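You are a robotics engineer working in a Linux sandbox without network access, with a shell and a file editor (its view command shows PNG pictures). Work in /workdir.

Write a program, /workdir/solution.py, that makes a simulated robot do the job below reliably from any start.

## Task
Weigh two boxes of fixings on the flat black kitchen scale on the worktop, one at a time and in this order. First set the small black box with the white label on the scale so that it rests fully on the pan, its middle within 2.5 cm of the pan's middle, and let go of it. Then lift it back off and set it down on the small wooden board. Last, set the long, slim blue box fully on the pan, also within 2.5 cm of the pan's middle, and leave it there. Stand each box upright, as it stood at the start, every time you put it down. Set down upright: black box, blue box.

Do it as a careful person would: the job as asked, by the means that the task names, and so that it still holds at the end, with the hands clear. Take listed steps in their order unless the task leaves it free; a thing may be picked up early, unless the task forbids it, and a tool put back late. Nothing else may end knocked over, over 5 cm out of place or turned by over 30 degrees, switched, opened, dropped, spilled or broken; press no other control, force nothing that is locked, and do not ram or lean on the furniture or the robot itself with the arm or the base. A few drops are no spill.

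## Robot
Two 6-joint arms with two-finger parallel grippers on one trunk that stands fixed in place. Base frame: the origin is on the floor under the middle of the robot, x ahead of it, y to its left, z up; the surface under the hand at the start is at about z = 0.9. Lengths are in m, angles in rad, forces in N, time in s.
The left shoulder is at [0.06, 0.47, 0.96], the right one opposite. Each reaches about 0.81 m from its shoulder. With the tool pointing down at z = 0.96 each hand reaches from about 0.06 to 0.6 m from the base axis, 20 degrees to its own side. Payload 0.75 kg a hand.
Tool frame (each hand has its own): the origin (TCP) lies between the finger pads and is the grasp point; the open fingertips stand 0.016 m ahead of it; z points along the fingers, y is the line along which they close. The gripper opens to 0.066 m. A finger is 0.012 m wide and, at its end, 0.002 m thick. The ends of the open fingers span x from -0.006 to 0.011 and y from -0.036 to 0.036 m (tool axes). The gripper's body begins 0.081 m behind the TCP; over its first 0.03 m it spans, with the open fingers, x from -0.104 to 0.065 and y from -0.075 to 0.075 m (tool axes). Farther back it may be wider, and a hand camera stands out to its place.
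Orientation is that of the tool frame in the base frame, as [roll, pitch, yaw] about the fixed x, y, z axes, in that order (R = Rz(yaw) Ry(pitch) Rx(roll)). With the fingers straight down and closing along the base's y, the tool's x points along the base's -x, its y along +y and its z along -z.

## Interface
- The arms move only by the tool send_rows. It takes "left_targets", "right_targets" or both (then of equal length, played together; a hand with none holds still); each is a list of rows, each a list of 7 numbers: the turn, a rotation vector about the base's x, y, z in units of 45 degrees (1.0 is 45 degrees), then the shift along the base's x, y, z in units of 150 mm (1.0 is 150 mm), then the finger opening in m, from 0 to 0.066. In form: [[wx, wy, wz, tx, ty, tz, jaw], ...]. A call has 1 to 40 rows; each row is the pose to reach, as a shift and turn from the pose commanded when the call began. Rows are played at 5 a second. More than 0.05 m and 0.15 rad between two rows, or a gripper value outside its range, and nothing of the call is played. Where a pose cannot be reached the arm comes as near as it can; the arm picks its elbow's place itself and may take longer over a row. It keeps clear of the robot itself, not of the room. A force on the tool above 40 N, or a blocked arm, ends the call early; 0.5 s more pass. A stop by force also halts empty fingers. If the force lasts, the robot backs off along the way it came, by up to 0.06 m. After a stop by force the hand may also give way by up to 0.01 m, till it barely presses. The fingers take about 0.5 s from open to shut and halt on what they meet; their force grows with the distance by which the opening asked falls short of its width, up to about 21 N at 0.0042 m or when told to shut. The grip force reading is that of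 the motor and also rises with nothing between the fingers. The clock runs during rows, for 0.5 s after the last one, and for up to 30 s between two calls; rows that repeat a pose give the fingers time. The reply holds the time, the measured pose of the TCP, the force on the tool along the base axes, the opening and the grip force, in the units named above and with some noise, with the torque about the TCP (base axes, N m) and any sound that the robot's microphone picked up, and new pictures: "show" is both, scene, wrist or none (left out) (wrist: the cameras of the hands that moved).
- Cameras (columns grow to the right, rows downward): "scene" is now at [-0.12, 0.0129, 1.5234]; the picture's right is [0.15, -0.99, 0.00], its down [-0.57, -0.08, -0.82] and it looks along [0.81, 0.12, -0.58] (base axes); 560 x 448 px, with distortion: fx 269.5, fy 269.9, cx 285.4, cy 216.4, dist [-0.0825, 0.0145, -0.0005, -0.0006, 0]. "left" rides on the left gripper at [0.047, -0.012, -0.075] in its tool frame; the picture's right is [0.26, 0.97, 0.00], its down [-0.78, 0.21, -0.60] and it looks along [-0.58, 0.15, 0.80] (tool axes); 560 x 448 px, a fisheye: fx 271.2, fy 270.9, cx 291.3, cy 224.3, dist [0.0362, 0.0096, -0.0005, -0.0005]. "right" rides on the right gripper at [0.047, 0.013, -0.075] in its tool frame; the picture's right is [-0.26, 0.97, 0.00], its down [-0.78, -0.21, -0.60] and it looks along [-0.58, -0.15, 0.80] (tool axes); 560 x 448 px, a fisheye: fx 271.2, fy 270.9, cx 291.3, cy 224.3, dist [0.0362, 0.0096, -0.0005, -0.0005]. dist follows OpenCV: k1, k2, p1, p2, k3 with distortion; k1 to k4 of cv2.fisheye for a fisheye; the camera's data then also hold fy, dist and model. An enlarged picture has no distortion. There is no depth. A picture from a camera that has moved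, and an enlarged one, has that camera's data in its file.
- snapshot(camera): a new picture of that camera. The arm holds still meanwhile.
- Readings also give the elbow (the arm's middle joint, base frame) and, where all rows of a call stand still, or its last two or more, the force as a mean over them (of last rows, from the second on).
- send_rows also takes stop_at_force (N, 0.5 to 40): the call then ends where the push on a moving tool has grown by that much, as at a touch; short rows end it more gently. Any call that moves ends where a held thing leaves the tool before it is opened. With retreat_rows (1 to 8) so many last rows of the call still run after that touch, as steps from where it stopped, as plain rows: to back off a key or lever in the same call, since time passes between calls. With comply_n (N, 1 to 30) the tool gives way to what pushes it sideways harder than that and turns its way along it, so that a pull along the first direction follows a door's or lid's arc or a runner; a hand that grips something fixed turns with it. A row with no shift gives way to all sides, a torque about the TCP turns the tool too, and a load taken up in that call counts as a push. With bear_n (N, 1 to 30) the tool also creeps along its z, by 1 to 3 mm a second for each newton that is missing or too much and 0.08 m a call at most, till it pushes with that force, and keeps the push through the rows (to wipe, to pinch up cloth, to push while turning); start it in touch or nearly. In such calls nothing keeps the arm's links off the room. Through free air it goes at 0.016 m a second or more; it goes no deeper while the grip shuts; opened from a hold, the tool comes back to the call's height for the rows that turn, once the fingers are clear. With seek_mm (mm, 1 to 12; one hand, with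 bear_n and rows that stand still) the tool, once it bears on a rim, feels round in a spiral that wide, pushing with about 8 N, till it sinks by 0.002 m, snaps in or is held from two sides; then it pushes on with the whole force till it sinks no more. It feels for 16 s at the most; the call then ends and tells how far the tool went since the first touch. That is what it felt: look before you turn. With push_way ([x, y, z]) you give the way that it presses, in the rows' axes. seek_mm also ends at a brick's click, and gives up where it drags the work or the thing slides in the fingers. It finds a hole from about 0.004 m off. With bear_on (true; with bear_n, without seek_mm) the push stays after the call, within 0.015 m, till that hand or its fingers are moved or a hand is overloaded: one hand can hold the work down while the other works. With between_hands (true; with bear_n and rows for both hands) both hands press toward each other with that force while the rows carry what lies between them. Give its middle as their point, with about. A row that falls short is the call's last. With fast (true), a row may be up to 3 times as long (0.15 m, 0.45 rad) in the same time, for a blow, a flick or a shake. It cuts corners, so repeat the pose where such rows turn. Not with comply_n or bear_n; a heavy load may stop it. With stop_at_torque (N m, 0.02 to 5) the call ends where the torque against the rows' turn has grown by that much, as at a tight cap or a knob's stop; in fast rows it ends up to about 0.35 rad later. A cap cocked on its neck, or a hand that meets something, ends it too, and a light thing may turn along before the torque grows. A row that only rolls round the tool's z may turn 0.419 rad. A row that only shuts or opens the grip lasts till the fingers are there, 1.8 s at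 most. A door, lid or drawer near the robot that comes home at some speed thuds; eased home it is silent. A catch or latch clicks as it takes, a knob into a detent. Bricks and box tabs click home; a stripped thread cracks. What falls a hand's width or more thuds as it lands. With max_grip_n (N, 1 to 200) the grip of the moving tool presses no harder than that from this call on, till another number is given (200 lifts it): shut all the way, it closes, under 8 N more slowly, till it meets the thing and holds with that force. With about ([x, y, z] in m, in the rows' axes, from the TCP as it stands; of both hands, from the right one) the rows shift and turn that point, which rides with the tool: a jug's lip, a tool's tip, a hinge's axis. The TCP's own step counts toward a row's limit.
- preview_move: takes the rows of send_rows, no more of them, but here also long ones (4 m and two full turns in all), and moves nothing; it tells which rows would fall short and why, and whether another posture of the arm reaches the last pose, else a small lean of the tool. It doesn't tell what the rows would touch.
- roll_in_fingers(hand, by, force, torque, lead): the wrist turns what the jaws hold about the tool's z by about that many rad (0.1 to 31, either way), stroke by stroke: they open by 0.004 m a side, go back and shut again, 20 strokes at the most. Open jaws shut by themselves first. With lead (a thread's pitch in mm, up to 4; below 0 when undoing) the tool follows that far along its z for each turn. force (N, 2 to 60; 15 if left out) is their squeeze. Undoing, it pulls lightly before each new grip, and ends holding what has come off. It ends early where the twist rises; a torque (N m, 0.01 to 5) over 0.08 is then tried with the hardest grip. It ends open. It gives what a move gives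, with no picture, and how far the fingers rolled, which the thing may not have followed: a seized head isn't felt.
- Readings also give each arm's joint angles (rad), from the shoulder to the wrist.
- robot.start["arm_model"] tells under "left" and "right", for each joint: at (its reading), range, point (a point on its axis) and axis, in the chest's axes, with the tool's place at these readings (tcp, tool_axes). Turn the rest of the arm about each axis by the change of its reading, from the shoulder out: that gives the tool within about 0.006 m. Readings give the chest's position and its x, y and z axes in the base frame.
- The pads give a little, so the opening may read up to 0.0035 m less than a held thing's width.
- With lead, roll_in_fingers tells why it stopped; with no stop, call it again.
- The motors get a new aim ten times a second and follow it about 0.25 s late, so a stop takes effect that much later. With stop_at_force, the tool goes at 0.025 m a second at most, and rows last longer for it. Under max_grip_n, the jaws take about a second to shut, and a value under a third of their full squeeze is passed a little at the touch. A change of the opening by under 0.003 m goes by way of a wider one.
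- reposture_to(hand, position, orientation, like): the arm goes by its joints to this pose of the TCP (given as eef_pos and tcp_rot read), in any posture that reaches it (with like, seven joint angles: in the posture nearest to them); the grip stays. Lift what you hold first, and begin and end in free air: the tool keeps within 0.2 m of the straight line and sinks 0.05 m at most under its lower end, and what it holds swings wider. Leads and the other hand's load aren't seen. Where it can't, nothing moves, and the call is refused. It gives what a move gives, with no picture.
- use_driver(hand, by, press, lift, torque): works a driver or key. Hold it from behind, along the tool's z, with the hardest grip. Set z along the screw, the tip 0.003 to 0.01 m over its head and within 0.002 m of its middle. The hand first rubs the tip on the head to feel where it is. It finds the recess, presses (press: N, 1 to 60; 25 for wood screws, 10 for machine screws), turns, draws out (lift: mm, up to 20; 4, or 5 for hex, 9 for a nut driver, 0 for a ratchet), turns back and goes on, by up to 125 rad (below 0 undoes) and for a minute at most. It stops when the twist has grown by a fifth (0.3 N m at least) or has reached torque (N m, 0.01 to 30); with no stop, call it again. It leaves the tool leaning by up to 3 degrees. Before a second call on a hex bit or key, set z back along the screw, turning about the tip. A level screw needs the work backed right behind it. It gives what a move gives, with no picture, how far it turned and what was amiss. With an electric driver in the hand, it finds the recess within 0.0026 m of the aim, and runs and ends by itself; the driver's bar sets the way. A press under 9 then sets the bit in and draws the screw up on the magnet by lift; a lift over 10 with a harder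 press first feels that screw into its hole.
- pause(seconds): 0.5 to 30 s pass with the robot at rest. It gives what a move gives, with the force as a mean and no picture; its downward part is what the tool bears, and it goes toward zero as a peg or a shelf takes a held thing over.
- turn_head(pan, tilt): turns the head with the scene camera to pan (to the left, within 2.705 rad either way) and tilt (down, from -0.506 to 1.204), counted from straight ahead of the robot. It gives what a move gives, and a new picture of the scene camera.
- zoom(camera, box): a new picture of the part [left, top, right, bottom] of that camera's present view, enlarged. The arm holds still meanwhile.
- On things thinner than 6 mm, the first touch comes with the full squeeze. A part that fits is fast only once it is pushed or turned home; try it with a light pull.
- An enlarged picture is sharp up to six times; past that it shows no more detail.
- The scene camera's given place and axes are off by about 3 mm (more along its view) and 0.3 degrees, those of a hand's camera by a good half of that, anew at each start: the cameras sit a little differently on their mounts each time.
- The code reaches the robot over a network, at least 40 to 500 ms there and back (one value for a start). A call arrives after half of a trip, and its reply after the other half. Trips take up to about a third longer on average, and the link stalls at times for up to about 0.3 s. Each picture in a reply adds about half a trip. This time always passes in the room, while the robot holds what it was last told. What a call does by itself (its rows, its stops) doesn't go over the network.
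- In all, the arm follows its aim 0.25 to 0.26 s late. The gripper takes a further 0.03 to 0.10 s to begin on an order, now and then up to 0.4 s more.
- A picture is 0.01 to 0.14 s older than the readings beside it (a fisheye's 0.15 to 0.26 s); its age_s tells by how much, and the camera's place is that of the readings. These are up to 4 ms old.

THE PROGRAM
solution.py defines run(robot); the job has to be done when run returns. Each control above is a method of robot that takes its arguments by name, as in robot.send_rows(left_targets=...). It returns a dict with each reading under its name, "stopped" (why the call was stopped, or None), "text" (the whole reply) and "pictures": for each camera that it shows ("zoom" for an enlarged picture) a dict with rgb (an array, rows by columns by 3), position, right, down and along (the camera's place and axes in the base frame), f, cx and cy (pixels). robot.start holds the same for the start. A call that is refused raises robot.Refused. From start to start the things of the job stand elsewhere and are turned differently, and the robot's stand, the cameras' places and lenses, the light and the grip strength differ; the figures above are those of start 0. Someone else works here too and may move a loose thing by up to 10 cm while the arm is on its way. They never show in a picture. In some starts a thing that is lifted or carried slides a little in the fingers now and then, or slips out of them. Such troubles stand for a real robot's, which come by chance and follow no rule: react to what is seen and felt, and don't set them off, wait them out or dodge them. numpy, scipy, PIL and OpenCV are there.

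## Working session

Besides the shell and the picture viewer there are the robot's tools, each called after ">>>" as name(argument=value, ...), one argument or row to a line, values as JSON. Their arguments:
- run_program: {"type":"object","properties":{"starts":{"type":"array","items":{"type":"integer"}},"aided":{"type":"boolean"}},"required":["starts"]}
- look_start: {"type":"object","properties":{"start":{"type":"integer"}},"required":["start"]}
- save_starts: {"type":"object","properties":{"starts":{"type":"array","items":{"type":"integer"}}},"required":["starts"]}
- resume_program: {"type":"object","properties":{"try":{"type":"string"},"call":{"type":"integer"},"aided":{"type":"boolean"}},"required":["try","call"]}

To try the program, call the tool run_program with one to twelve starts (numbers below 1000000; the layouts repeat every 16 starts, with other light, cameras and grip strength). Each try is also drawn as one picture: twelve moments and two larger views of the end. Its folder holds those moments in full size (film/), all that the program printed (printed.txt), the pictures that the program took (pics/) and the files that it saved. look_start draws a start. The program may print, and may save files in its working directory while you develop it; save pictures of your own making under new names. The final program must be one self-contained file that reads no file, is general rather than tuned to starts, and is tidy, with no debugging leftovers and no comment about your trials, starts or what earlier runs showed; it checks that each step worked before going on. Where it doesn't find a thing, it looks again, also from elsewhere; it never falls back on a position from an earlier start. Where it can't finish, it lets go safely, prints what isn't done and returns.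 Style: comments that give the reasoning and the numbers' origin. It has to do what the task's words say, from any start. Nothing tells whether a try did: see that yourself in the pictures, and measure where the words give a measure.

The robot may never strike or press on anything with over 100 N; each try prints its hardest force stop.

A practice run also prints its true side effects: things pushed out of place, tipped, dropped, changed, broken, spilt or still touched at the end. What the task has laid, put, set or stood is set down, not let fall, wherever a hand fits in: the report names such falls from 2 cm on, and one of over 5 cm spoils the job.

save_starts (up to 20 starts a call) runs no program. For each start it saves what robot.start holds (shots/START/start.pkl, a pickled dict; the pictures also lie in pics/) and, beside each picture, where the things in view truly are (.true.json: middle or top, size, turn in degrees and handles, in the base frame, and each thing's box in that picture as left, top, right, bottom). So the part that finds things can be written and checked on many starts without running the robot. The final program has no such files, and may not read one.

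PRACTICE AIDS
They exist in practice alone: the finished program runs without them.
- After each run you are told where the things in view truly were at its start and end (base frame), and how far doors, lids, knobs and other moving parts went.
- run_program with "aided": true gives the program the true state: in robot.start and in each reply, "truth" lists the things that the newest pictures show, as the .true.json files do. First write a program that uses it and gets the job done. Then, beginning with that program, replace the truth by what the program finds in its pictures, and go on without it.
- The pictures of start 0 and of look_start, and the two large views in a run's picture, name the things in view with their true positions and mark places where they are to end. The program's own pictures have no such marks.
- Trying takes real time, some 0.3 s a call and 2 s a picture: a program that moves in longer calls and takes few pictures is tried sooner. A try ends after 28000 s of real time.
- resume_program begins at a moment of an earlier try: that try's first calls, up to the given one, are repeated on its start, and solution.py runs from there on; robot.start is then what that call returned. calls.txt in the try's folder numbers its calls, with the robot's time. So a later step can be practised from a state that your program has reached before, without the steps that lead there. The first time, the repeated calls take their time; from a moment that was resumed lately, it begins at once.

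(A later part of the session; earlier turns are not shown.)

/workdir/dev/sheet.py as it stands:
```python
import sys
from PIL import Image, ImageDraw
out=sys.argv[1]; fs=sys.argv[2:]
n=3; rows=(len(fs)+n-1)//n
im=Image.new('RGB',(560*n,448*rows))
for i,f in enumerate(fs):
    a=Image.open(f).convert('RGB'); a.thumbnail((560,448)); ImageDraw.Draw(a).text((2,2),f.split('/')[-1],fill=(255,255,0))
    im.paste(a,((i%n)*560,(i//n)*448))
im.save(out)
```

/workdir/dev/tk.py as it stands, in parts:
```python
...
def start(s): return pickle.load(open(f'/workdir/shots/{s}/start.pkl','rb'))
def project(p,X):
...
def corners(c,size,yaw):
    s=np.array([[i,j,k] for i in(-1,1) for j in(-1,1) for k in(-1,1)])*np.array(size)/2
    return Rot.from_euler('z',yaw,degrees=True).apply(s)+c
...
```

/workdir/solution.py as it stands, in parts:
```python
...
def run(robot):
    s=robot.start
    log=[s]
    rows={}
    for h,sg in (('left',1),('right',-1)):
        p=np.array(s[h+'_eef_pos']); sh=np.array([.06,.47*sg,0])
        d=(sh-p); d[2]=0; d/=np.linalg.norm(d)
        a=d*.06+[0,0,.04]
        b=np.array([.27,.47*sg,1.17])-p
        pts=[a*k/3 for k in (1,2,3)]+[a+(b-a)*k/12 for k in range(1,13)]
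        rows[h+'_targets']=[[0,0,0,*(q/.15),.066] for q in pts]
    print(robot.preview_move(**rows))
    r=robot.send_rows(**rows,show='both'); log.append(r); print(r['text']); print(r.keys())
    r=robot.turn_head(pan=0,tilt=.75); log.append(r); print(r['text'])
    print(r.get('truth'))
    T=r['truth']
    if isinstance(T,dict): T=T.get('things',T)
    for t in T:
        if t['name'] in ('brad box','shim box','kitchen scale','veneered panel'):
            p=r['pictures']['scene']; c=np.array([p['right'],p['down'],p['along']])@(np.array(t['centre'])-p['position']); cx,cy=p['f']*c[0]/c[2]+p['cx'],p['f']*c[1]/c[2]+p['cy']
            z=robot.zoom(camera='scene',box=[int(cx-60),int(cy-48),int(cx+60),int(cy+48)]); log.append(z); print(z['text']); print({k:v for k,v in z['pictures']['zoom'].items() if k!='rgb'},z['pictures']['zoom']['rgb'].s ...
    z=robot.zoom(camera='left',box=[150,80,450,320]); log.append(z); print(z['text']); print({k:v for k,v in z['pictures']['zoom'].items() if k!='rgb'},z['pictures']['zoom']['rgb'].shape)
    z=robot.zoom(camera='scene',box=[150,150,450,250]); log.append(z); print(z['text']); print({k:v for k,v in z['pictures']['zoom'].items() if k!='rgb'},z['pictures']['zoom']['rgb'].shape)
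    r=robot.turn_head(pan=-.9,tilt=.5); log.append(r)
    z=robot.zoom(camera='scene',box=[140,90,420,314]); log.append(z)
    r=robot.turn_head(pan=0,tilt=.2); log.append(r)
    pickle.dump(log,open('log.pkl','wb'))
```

View /workdir/pics/s.png

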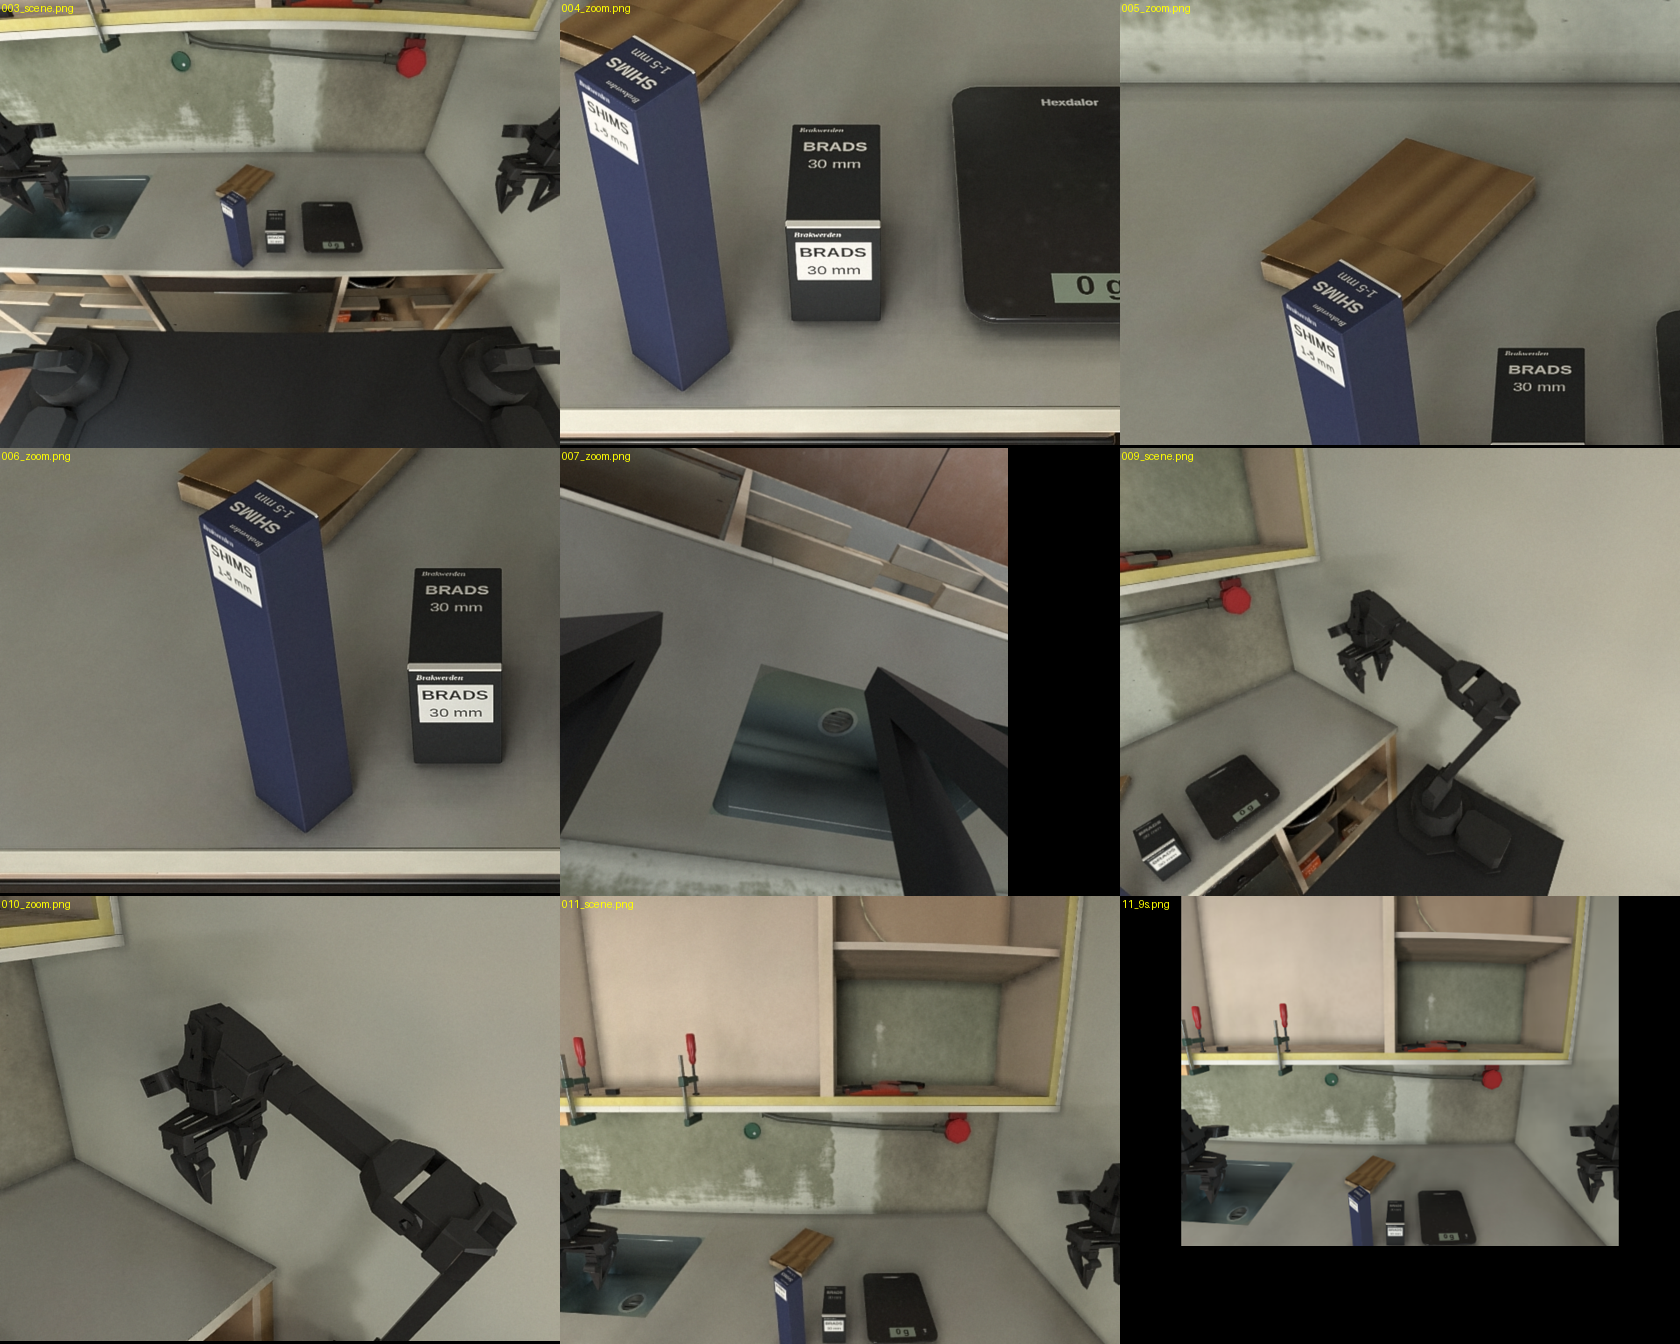

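View /workdir/runs/003_start3/film.png

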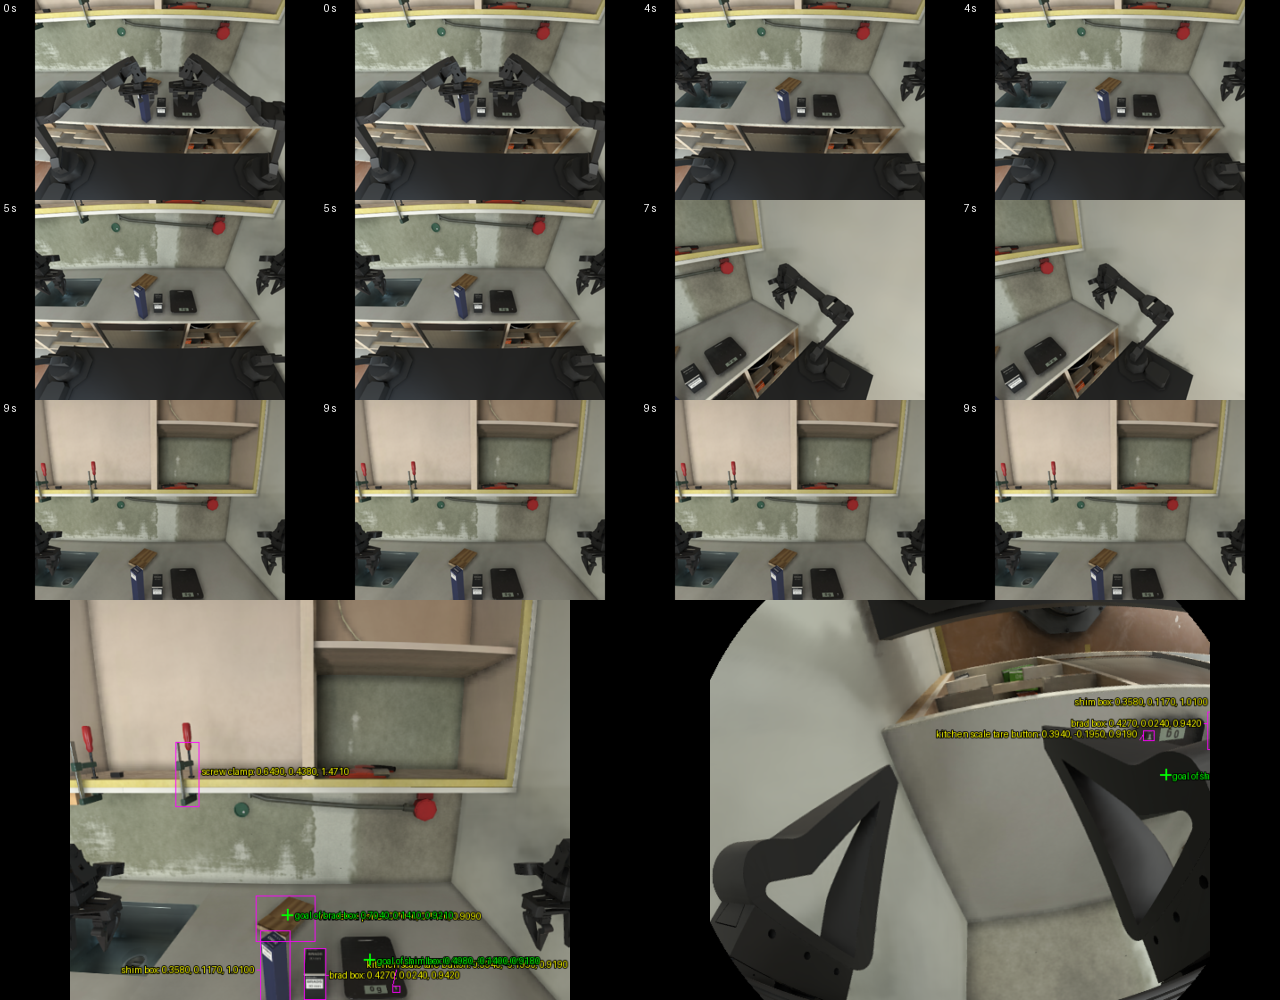

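```bash
cd /workdir; cat > dev/kin.py <<'E'
import numpy as np, pickle
from scipy.spatial.transform import Rotation as Rot
UP,FORE,HAND,CR=0.3059,0.300,0.1997,0.1974
C=np.array([[0,0,1.],[0,1,0],[-1,0,0]])
SH={'left':np.array([.06,.47,.96]),'right':np.array([.06,-.47,.96])}
def rot(ax,a):
    a=np.asarray(a,float); c,s=np.cos(a),np.sin(a); R=np.zeros(a.shape+(3,3)); i,j=(ax+1)%3,(ax+2)%3
    R[...,ax,ax]=1;R[...,i,i]=c;R[...,j,j]=c;R[...,i,j]=-s;R[...,j,i]=s; return R
def fk(h,q):
    q=np.asarray(q); A=rot(2,q[...,0]); U=A@rot(1,q[...,1]+CR-np.pi/2); F=A@rot(1,q[...,1]+q[...,2]-np.pi/2)
    R=F@rot(0,q[...,3])@rot(1,q[...,4])@rot(0,q[...,5])@C
    return SH[h]+UP*U[...,0]+FORE*F[...,0]+HAND*R[...,2],R
def ik(h,p,R):
    w=p-HAND*R[...,2]-SH[h]; q1=np.arctan2(w[...,1],w[...,0]); r=np.hypot(w[...,0],w[...,1]); D=np.hypot(r,w[...,2]); e=np.arctan2(w[...,2],r)
    a=np.arccos((UP**2+D*D-FORE**2)/(2*UP*D)); b=np.arccos((FORE**2+D*D-UP**2)/(2*FORE*D))
    q2=np.pi/2-e-a-CR; q3=a+b+CR
    M=np.swapaxes(rot(2,q1)@rot(1,b-e),-1,-2)@R@C.T
    return np.stack([q1,q2,q3,np.arctan2(M[...,1,0],-M[...,2,0]),np.arccos(M[...,0,0]),np.arctan2(M[...,0,1],M[...,0,2])],-1)
def joints(h,r):
    q=np.delete(r[h+'_joint angles'],2)
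    return q*([-1,1,1,-1,1,-1] if h=='left' else 1)
def pose(h,r): return np.array(r[h+'_eef_pos']),Rot.from_euler('xyz',r[h+'_tcp_rot']).as_matrix()
def aim(az,pitch): return rot(2,az)@rot(1,np.pi/2-pitch)@C
E
cat > dev/t1.py <<'E'
from kin import *; import tk
np.set_printoptions(precision=4,suppress=True)
for s in (0,4):
  r=tk.start(s)
  for h in SH:
    q=joints(h,r);p,R=fk(h,q);p0,R0=pose(h,r);print(p-p0,Rot.from_matrix(R@R0.T).as_rotvec(),ik(h,p,R)-q)
for s in range(16):
  r=tk.start(s)
  for h in SH:
    p0,R0=pose(h,r);c=r['pictures'][h]; print(s,h,R0.T@(c['position']-p0),R0.T@c['along'],R0.T@c['right'],c['f'],c['cx'],c['cy'],c['dist'])
E
cd dev; python3 t1.py; cd ..
cat dev/kin.py > solution.py; cat >> solution.py <<'E'
def run(robot):
    s=robot.start
    log=[s]
    rows={}; cmd={}
    for h,sg in (('left',1),('right',-1)):
        p=np.array(s[h+'_eef_pos']); sh=np.array([.06,.47*sg,0])
        d=(sh-p); d[2]=0; d/=np.linalg.norm(d)
        a=d*.06+[0,0,.04]
        b=np.array([.27,.43*sg,1.17])-p
        pts=[a*k/3 for k in (1,2,3)]+[a+(b-a)*k/12 for k in range(1,13)]
        rows[h+'_targets']=[[0,0,0,*(q/.15),.066] for q in pts]
        cmd[h]=(p+b,pose(h,s)[1])
    r=robot.send_rows(**rows); log.append(r)
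    def go(h,p,R,jaw=.066):
        p0,R0=cmd[h]; q0=ik(h,p0,R0); q1=ik(h,np.array(p),R); print('q',q1.round(2))
        n=int(max(abs(q1-q0)*[1,1,1,.5,.7,.5])/.06)+2
        P,RR=fk(h,np.linspace(q0,q1,n+1)[1:])
        for k in range(0,n,40):
            p0,R0=cmd[h]
            rows=[[*(Rot.from_matrix(b@R0.T).as_rotvec()/(np.pi/4)),*((a-p0)/.15),jaw] for a,b in zip(P[k:k+40],RR[k:k+40])]
            r=robot.send_rows(**{h+'_targets':rows}); cmd[h]=(P[k:k+40][-1],RR[k:k+40][-1])
        pm,Rm=pose(h,r); print(r['stopped'],(pm-p).round(4),Rot.from_matrix(Rm@R.T).as_rotvec().round(3),(joints(h,r)-q1).round(3),r[h+'_ft_force'])
        return r
    r=robot.turn_head(pan=-.5,tilt=.6); pic=r['pictures']['scene']
    def shot(c,half=110):
        c=np.array([pic['right'],pic['down'],pic['along']])@(c-pic['position']); cx,cy=pic['f']*c[0]/c[2]+pic['cx'],pic['f']*c[1]/c[2]+pic['cy']
        log.append(robot.zoom(camera='scene',box=[int(cx-half),int(cy-half*.8),int(cx+half),int(cy+half*.8)]))
    for p,R in [([.3,-.25,1.08],aim(-.5,-.5)),([.3,-.25,1.08],aim(-.5,-.5)@rot(2,-np.pi/2)),([.5,-.25,1.05],aim(-.4,.9)),([.48,-.12,1.1],aim(1.3,1.3)),([.52,-.1,1.05],aim(.7,.8))]:
        go('right',p,R); shot(np.array(p)-.12*R[:,2],90); log.append(robot.snapshot(camera='scene')); log.append(robot.snapshot(camera='right'))
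    pickle.dump(log,open('log.pkl','wb'))
E
```

```text
[-0.0002 -0.0004 -0.0003] [ 0.0001  0.0015 -0.0004] [ 0.  0.  0.  0. -0.  0.]
[ 0.0004  0.0003 -0.0003] [-0.0009  0.001   0.0004] [ 0.  0. -0.  0.  0.  0.]
[ 0.0001 -0.0001  0.0005] [ 0.0006  0.0004 -0.0016] [ 0. -0.  0.  0.  0.  0.]
[0.0001 0.0004 0.0002] [-0.0002  0.0001  0.0009] [ 0.  0. -0. -0.  0.  0.]
0 left [ 0.0472 -0.0124 -0.0758] [-0.5776  0.1545  0.8016] [ 0.2567  0.9665 -0.0011] 271.2 291.3 224.3 [ 0.0362  0.0096 -0.0005 -0.0005]
0 right [ 0.0462  0.0124 -0.0758] [-0.5779 -0.1526  0.8017] [-0.2554  0.9668 -0.0001] 271.2 291.3 224.3 [ 0.0362  0.0096 -0.0005 -0.0005]
1 left [ 0.0474 -0.0122 -0.0764] [-0.5783  0.1522  0.8015] [0.2558 0.9667 0.001 ] 271.2 291.3 224.3 [ 0.0362  0.0096 -0.0005 -0.0005]
1 right [ 0.0483  0.012  -0.076 ] [-0.577  -0.1532  0.8023] [-0.256   0.9667  0.0004] 271.2 291.3 224.3 [ 0.0362  0.0096 -0.0005 -0.0005]
2 left [ 0.0471 -0.0125 -0.0758] [-0.5763  0.152   0.803 ] [0.2556 0.9669 0.0004] 271.2 291.3 224.3 [ 0.0362  0.0096 -0.0005 -0.0005]
2 right [ 0.0471  0.0135 -0.0756] [-0.5778 -0.1517  0.8021] [-0.2549  0.9669 -0.0006] 271.2 291.3 224.3 [ 0.0362  0.0096 -0.0005 -0.0005]
3 left [ 0.0471 -0.0126 -0.0759] [-0.5775  0.153   0.8019] [ 0.2553  0.9669 -0.0005] 271.2 291.3 224.3 [ 0.0362  0.0096 -0.0005 -0.0005]
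3 right [ 0.0464  0.0113 -0.0757] [-0.577  -0.1513  0.8026] [-0.2558  0.9668 -0.0016] 271.2 291.3 224.3 [ 0.0362  0.0096 -0.0005 -0.0005]
4 left [ 0.0473 -0.0127 -0.0762] [-0.5777  0.1528  0.8018] [ 0.2554  0.9668 -0.0002] 271.2 291.3 224.3 [ 0.0362  0.0096 -0.0005 -0.0005]
4 right [ 0.0473  0.0138 -0.0759] [-0.5775 -0.1524  0.8021] [-0.2562  0.9667 -0.0007] 271.2 291.3 224.3 [ 0.0362  0.0096 -0.0005 -0.0005]
5 left [ 0.047  -0.0126 -0.0763] [-0.5756  0.1537  0.8032] [ 0.2563  0.9667 -0.0014] 271.2 291.3 224.3 [ 0.0362  0.0096 -0.0005 -0.0005]
5 right [ 0.0461  0.0118 -0.0755] [-0.5774 -0.1512  0.8023] [-0.2543  0.9671 -0.0008] 271.2 291.3 224.3 [ 0.0362  0.0096 -0.0005 -0.0005]
6 left [ 0.0471 -0.0123 -0.076 ] [-0.5765  0.1547  0.8023] [ 0.2565  0.9665 -0.002 ] 271.2 291.3 224.3 [ 0.0362  0.0096 -0.0005 -0.0005]
6 right [ 0.0479  0.0132 -0.076 ] [-0.576  -0.1519  0.8032] [-0.256   0.9666 -0.0008] 271.2 291.3 224.3 [ 0.0362  0.0096 -0.0005 -0.0005]
7 left [ 0.0474 -0.0126 -0.0758] [-0.5772  0.1511  0.8025] [0.2547 0.967  0.0011] 271.2 291.3 224.3 [ 0.0362  0.0096 -0.0005 -0.0005]
7 right [ 0.0482  0.0126 -0.0758] [-0.5765 -0.152   0.8029] [-0.2565  0.9666 -0.0012] 271.2 291.3 224.3 [ 0.0362  0.0096 -0.0005 -0.0005]
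8 left [ 0.0472 -0.0128 -0.076 ] [-0.577   0.1542  0.8021] [ 0.256   0.9666 -0.0016] 271.2 291.3 224.3 [ 0.0362  0.0096 -0.0005 -0.0005]
8 right [ 0.0475  0.0114 -0.0755] [-0.577  -0.152   0.8025] [-0.2557  0.9668 -0.0007] 271.2 291.3 224.3 [ 0.0362  0.0096 -0.0005 -0.0005]
9 left [ 0.0471 -0.0124 -0.076 ] [-0.5758  0.1524  0.8033] [0.256  0.9667 0.0001] 271.2 291.3 224.3 [ 0.0362  0.0096 -0.0005 -0.0005]
9 right [ 0.047   0.0133 -0.0759] [-0.5754 -0.1532  0.8035] [-0.2571  0.9664  0.0001] 271.2 291.3 224.3 [ 0.0362  0.0096 -0.0005 -0.0005]
10 left [ 0.047  -0.0124 -0.0759] [-0.5758  0.1519  0.8033] [0.2567 0.9666 0.0013] 271.2 291.3 224.3 [ 0.0362  0.0096 -0.0005 -0.0005]
10 right [ 0.048   0.0127 -0.0757] [-0.576  -0.1535  0.803 ] [-0.2566  0.9666  0.0007] 271.2 291.3 224.3 [ 0.0362  0.0096 -0.0005 -0.0005]
11 left [ 0.0473 -0.0126 -0.0761] [-0.5782  0.1518  0.8016] [0.2545 0.967  0.0004] 271.2 291.3 224.3 [ 0.0362  0.0096 -0.0005 -0.0005]
11 right [ 0.0477  0.0137 -0.0755] [-0.5774 -0.1533  0.8019] [-0.2573  0.9663 -0.0004] 271.2 291.3 224.3 [ 0.0362  0.0096 -0.0005 -0.0005]
12 left [ 0.0473 -0.0124 -0.0758] [-0.5782  0.1522  0.8016] [0.2548 0.967  0.0002] 271.2 291.3 224.3 [ 0.0362  0.0096 -0.0005 -0.0005]
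12 right [ 0.0484  0.0121 -0.0759] [-0.5778 -0.1528  0.8018] [-0.2572  0.9664 -0.0011] 271.2 291.3 224.3 [ 0.0362  0.0096 -0.0005 -0.0005]
13 left [ 0.0472 -0.0125 -0.0761] [-0.5747  0.1533  0.8038] [ 0.2575  0.9663 -0.0003] 271.2 291.3 224.3 [ 0.0362  0.0096 -0.0005 -0.0005]
13 right [ 0.0463  0.0118 -0.0758] [-0.5759 -0.151   0.8035] [-0.2547  0.967  -0.0008] 271.2 291.3 224.3 [ 0.0362  0.0096 -0.0005 -0.0005]
14 left [ 0.0471 -0.0126 -0.076 ] [-0.5772  0.1532  0.8021] [ 0.2556  0.9668 -0.0008] 271.2 291.3 224.3 [ 0.0362  0.0096 -0.0005 -0.0005]
14 right [ 0.048   0.013  -0.0757] [-0.5757 -0.1529  0.8033] [-0.2566  0.9665  0.0001] 271.2 291.3 224.3 [ 0.0362  0.0096 -0.0005 -0.0005]
15 left [ 0.0469 -0.0125 -0.0755] [-0.5763  0.1547  0.8026] [ 0.2569  0.9664 -0.0019] 271.2 291.3 224.3 [ 0.0362  0.0096 -0.0005 -0.0005]
15 right [ 0.048   0.0125 -0.0758] [-0.5758 -0.1508  0.8036] [-0.2548  0.967  -0.0012] 271.2 291.3 224.3 [ 0.0362  0.0096 -0.0005 -0.0005]
```

>>> run_program(
  starts=[0],
  aided=true,
)

```text
start 0: the program ran to its end; ended at 26 s after 22 calls; force stops 0; side effects: none; picture: runs/004_start0/film.png
truly, at the start (base frame, m): brad box middle [0.358, 0.021, 0.942], turned -90.0 degrees; kitchen scale pan top [0.498, -0.23, 0.918], turned -90.0 degrees; veneered panel middle [0.615, -0.01, 0.909], turned -10.0 degrees; shim box middle [0.403, 0.157, 1.01], turned 154.0 degrees; kitchen scale tare button middle [0.394, -0.285, 0.919], slid to -0.0 (shut 0.0, open 0.002); kitchen scale middle [0.48, -0.23, 0.909], turned -90.0 degrees; dishwasher start button middle [0.293, -0.258, 0.78], slid to -0.0 (shut 0.0, open 0.004)
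truly, at the end (base frame, m): brad box middle [0.358, 0.021, 0.942], turned -90.0 degrees; kitchen scale pan top [0.498, -0.23, 0.918], turned -90.0 degrees; veneered panel middle [0.615, -0.01, 0.909], turned -10.0 degrees; shim box middle [0.403, 0.157, 1.01], turned 154.0 degrees; kitchen scale middle [0.48, -0.23, 0.909], turned -90.0 degrees; kitchen scale tare button middle [0.394, -0.285, 0.919], slid to -0.0 (shut 0.0, open 0.002); dishwasher start button middle [0.293, -0.258, 0.78], slid to -0.0 (shut 0.0, open 0.004); screw clamp middle [0.599, 0.238, 1.471], turned -90.0 degrees
truly, parts that move: kitchen scale tare button slides from 0 (shut) to 2 (open) mm: -0 at the start, -0 to -0 on the way, -0 at the end; dishwasher start button slides from 0 (shut) to 4 (open) mm: -0 at the start, -0 to -0 on the way, -0 at the end
q [0.49 0.03 1.55 0.43 1.83 1.05]
None [-0.004  -0.0061  0.0052] [-0.006 -0.008 -0.003] [-0.006 -0.023  0.007 -0.007  0.011  0.002] [-10.9, -7.3, -5.9]
q [ 0.49  0.03  1.55  0.43  1.83 -0.52]
None [-0.0019 -0.0024  0.0029] [ 0.003  0.012 -0.015] [-0.01  -0.005  0.002  0.012  0.011  0.009] [-7.9, -3.4, -3.7]
q [ 0.76  0.19  1.61 -0.93  1.11  1.5 ]
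None [-0.0024 -0.0016  0.004 ] [ 0.003 -0.001  0.012] [-0.    -0.017  0.01   0.003 -0.006 -0.01 ] [1.3, 1.9, 7.0]
q [ 0.42  0.2   1.68  1.47  0.84 -1.74]
None [-0.0035 -0.0001  0.0019] [-0.    0.01  0.02] [-0.003 -0.001 -0.008 -0.019  0.025  0.021] [-3.9, -1.7, 4.0]
q [ 0.67  0.31  1.38  0.04  0.65 -0.05]
None [-0.004  -0.0046 -0.0042] [0.001 0.02  0.016] [-0.01  -0.011  0.023  0.044  0.004 -0.045] [-14.5, -11.1, -3.9]
```

```bash
cd /workdir; cat > dev/t2.py <<'E'
from kin import *; from tk import *
log=pickle.load(open('../runs/004_start0/log.pkl','rb'))
ims=[]
last=None
for r in log:
    if 'zoom' in r['pictures']: z=r['pictures']['zoom']; print(r.keys()); continue
    if list(r['pictures'])==['right']:
        p,R=pose('right',r)
        im=(255*(z['rgb']/255.)**.5).astype(np.uint8)
        im=cv2.resize(im,None,fx=1.5,fy=1.5,interpolation=cv2.INTER_CUBIC)
        for lo,hi in [((-.104,-.075,-.111),(.065,.075,-.081)),((-.006,-.036,0),(.011,.036,.016))]:
            Cn=corners((np.array(lo)+hi)/2,np.array(hi)-lo,0)@R.T+p
            for a,b in EDGES:
                u=project(z,Cn[[a,b]])*1.5
                cv2.polylines(im,[np.round(u*16).astype(np.int32)],False,(0,255,0),1,cv2.LINE_AA,4)
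        ims.append(im)
out=np.zeros((1344,1680,3),np.uint8)
for i,k in enumerate([0,1,2,3]):
    im=ims[k][:672,:840]; out[(i//2)*672:(i//2)*672+im.shape[0],(i%2)*840:(i%2)*840+im.shape[1]]=im
Image.fromarray(out).save('../pics/s.png')
E
cd dev; python3 t2.py; cd ..; python3 dev/sheet.py pics/s2.png runs/004_start0/pics/01[4-9]*.png runs/004_start0/pics/02*.png
```

```text
dict_keys(['stopped', 'text', '3.05 times; it has an f, cx and cy of its own', 'truth', 'pictures'])Traceback (most recent call last):
  File "/workdir/dev/t2.py", line 8, in <module>
    p,R=pose('right',r)
        ~~~~^^^^^^^^^^^
  File "/workdir/dev/kin.py", line 22, in pose
    def pose(h,r): return np.array(r[h+'_eef_pos']),Rot.from_euler('xyz',r[h+'_tcp_rot']).as_matrix()
                                   ~^^^^^^^^^^^^^^
KeyError: 'right_eef_pos'
```

View /workdir/pics/s.png

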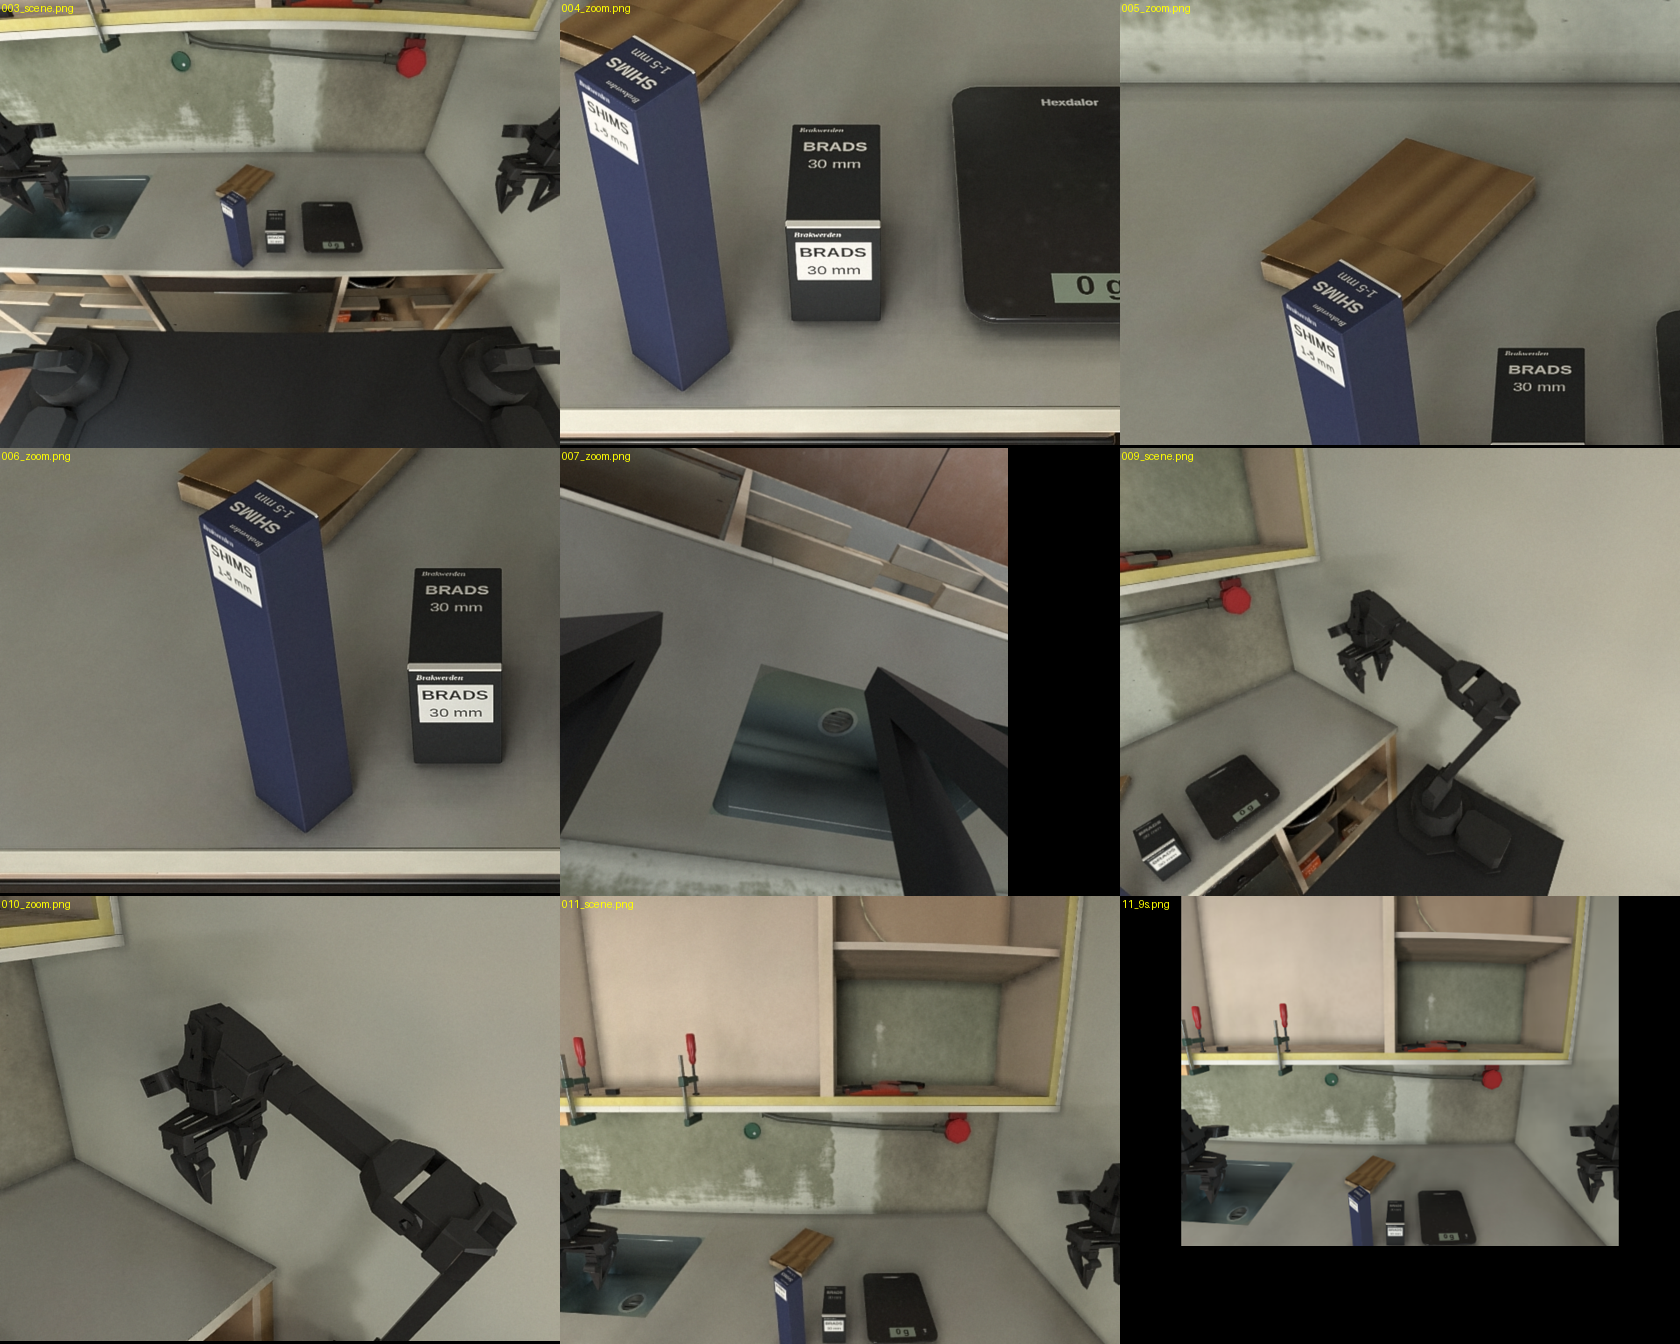

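View /workdir/pics/s2.png

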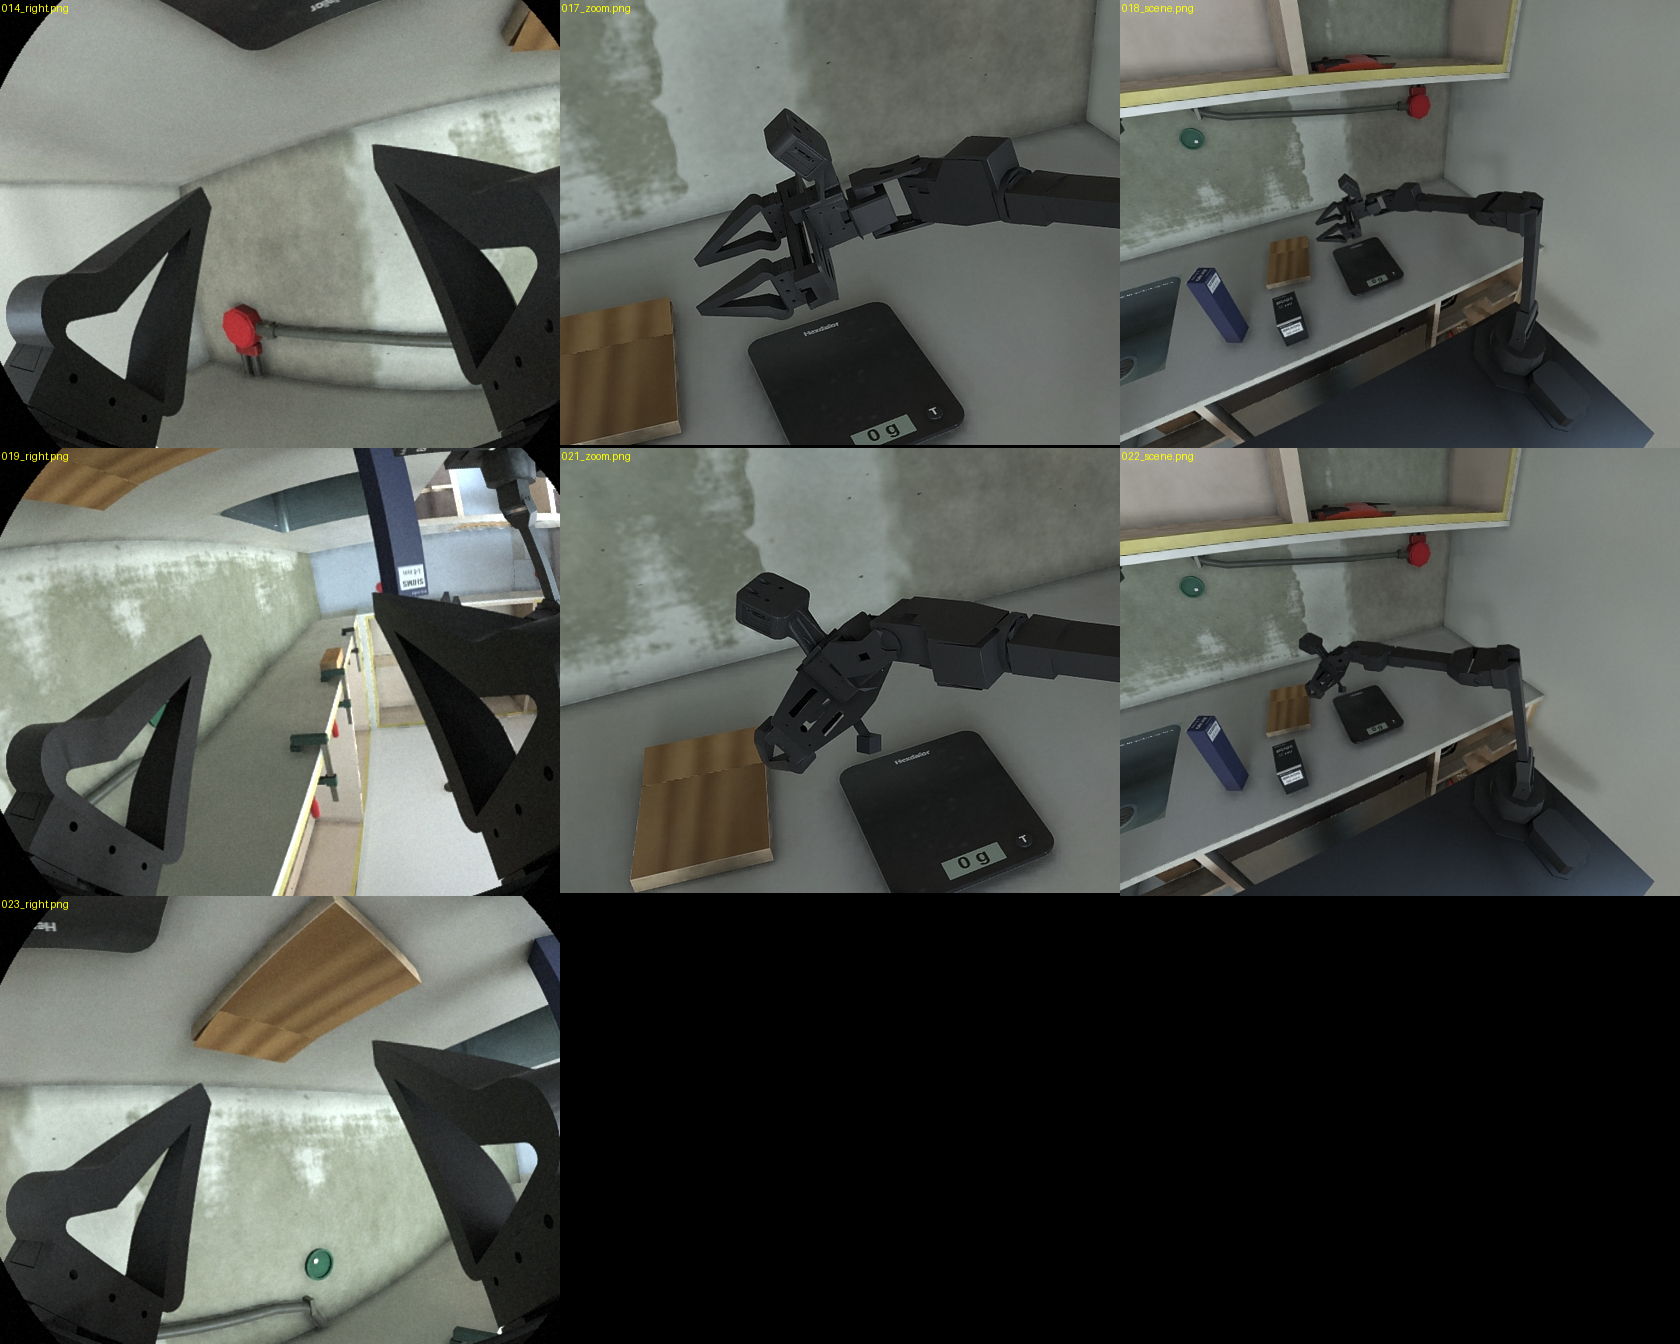

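```bash
cd /workdir/dev; cat > t2.py <<'E'
from kin import *; from tk import *
log=pickle.load(open('../runs/004_start0/log.pkl','rb'))
ims=[]
ax=lambda c:np.array([c['right'],c['down'],c['along']]).T
p0,R0=pose('right',log[0]); c0=log[0]['pictures']['right']; M=R0.T@ax(c0); m=R0.T@(c0['position']-p0)
PARTS=[((-.006,-.036,0),(.011,.036,.016)),((-.017,-.058,-.07),(.02,.058,-.035)),((-.028,-.075,-.1),(.028,.075,-.07)),((-.104,-.022,-.13),(-.055,.022,-.085)),((.038,0,-.09),(.065,.028,-.068)),((-.04,-.03,-.2),(.025,.03,-.1))]
for r in log:
    if 'zoom' in r['pictures']: z=r['pictures']['zoom']; continue
    if list(r['pictures'])==['right']:
        c=r['pictures']['right']; R=ax(c)@M.T; p=c['position']-R@m
        im=(255*(z['rgb']/255.)**.5).astype(np.uint8)
        im=cv2.resize(im,None,fx=1.5,fy=1.5,interpolation=cv2.INTER_CUBIC)
        for lo,hi in PARTS:
            Cn=corners((np.array(lo)+hi)/2,np.array(hi)-lo,0)@R.T+p
            for a,b in EDGES:
                u=project(z,Cn[[a,b]])*1.5
                cv2.polylines(im,[np.round(u*16).astype(np.int32)],False,(0,255,0),1,cv2.LINE_AA,4)
        ims.append(im)
out=np.zeros((1344,1680,3),np.uint8)
for i,k in enumerate([0,1,3,4]):
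    im=ims[k][:672,:840]; out[(i//2)*672:(i//2)*672+im.shape[0],(i%2)*840:(i%2)*840+im.shape[1]]=im
Image.fromarray(out).save('../pics/s.png')
E
python3 t2.py
```

```text
(no output)
```

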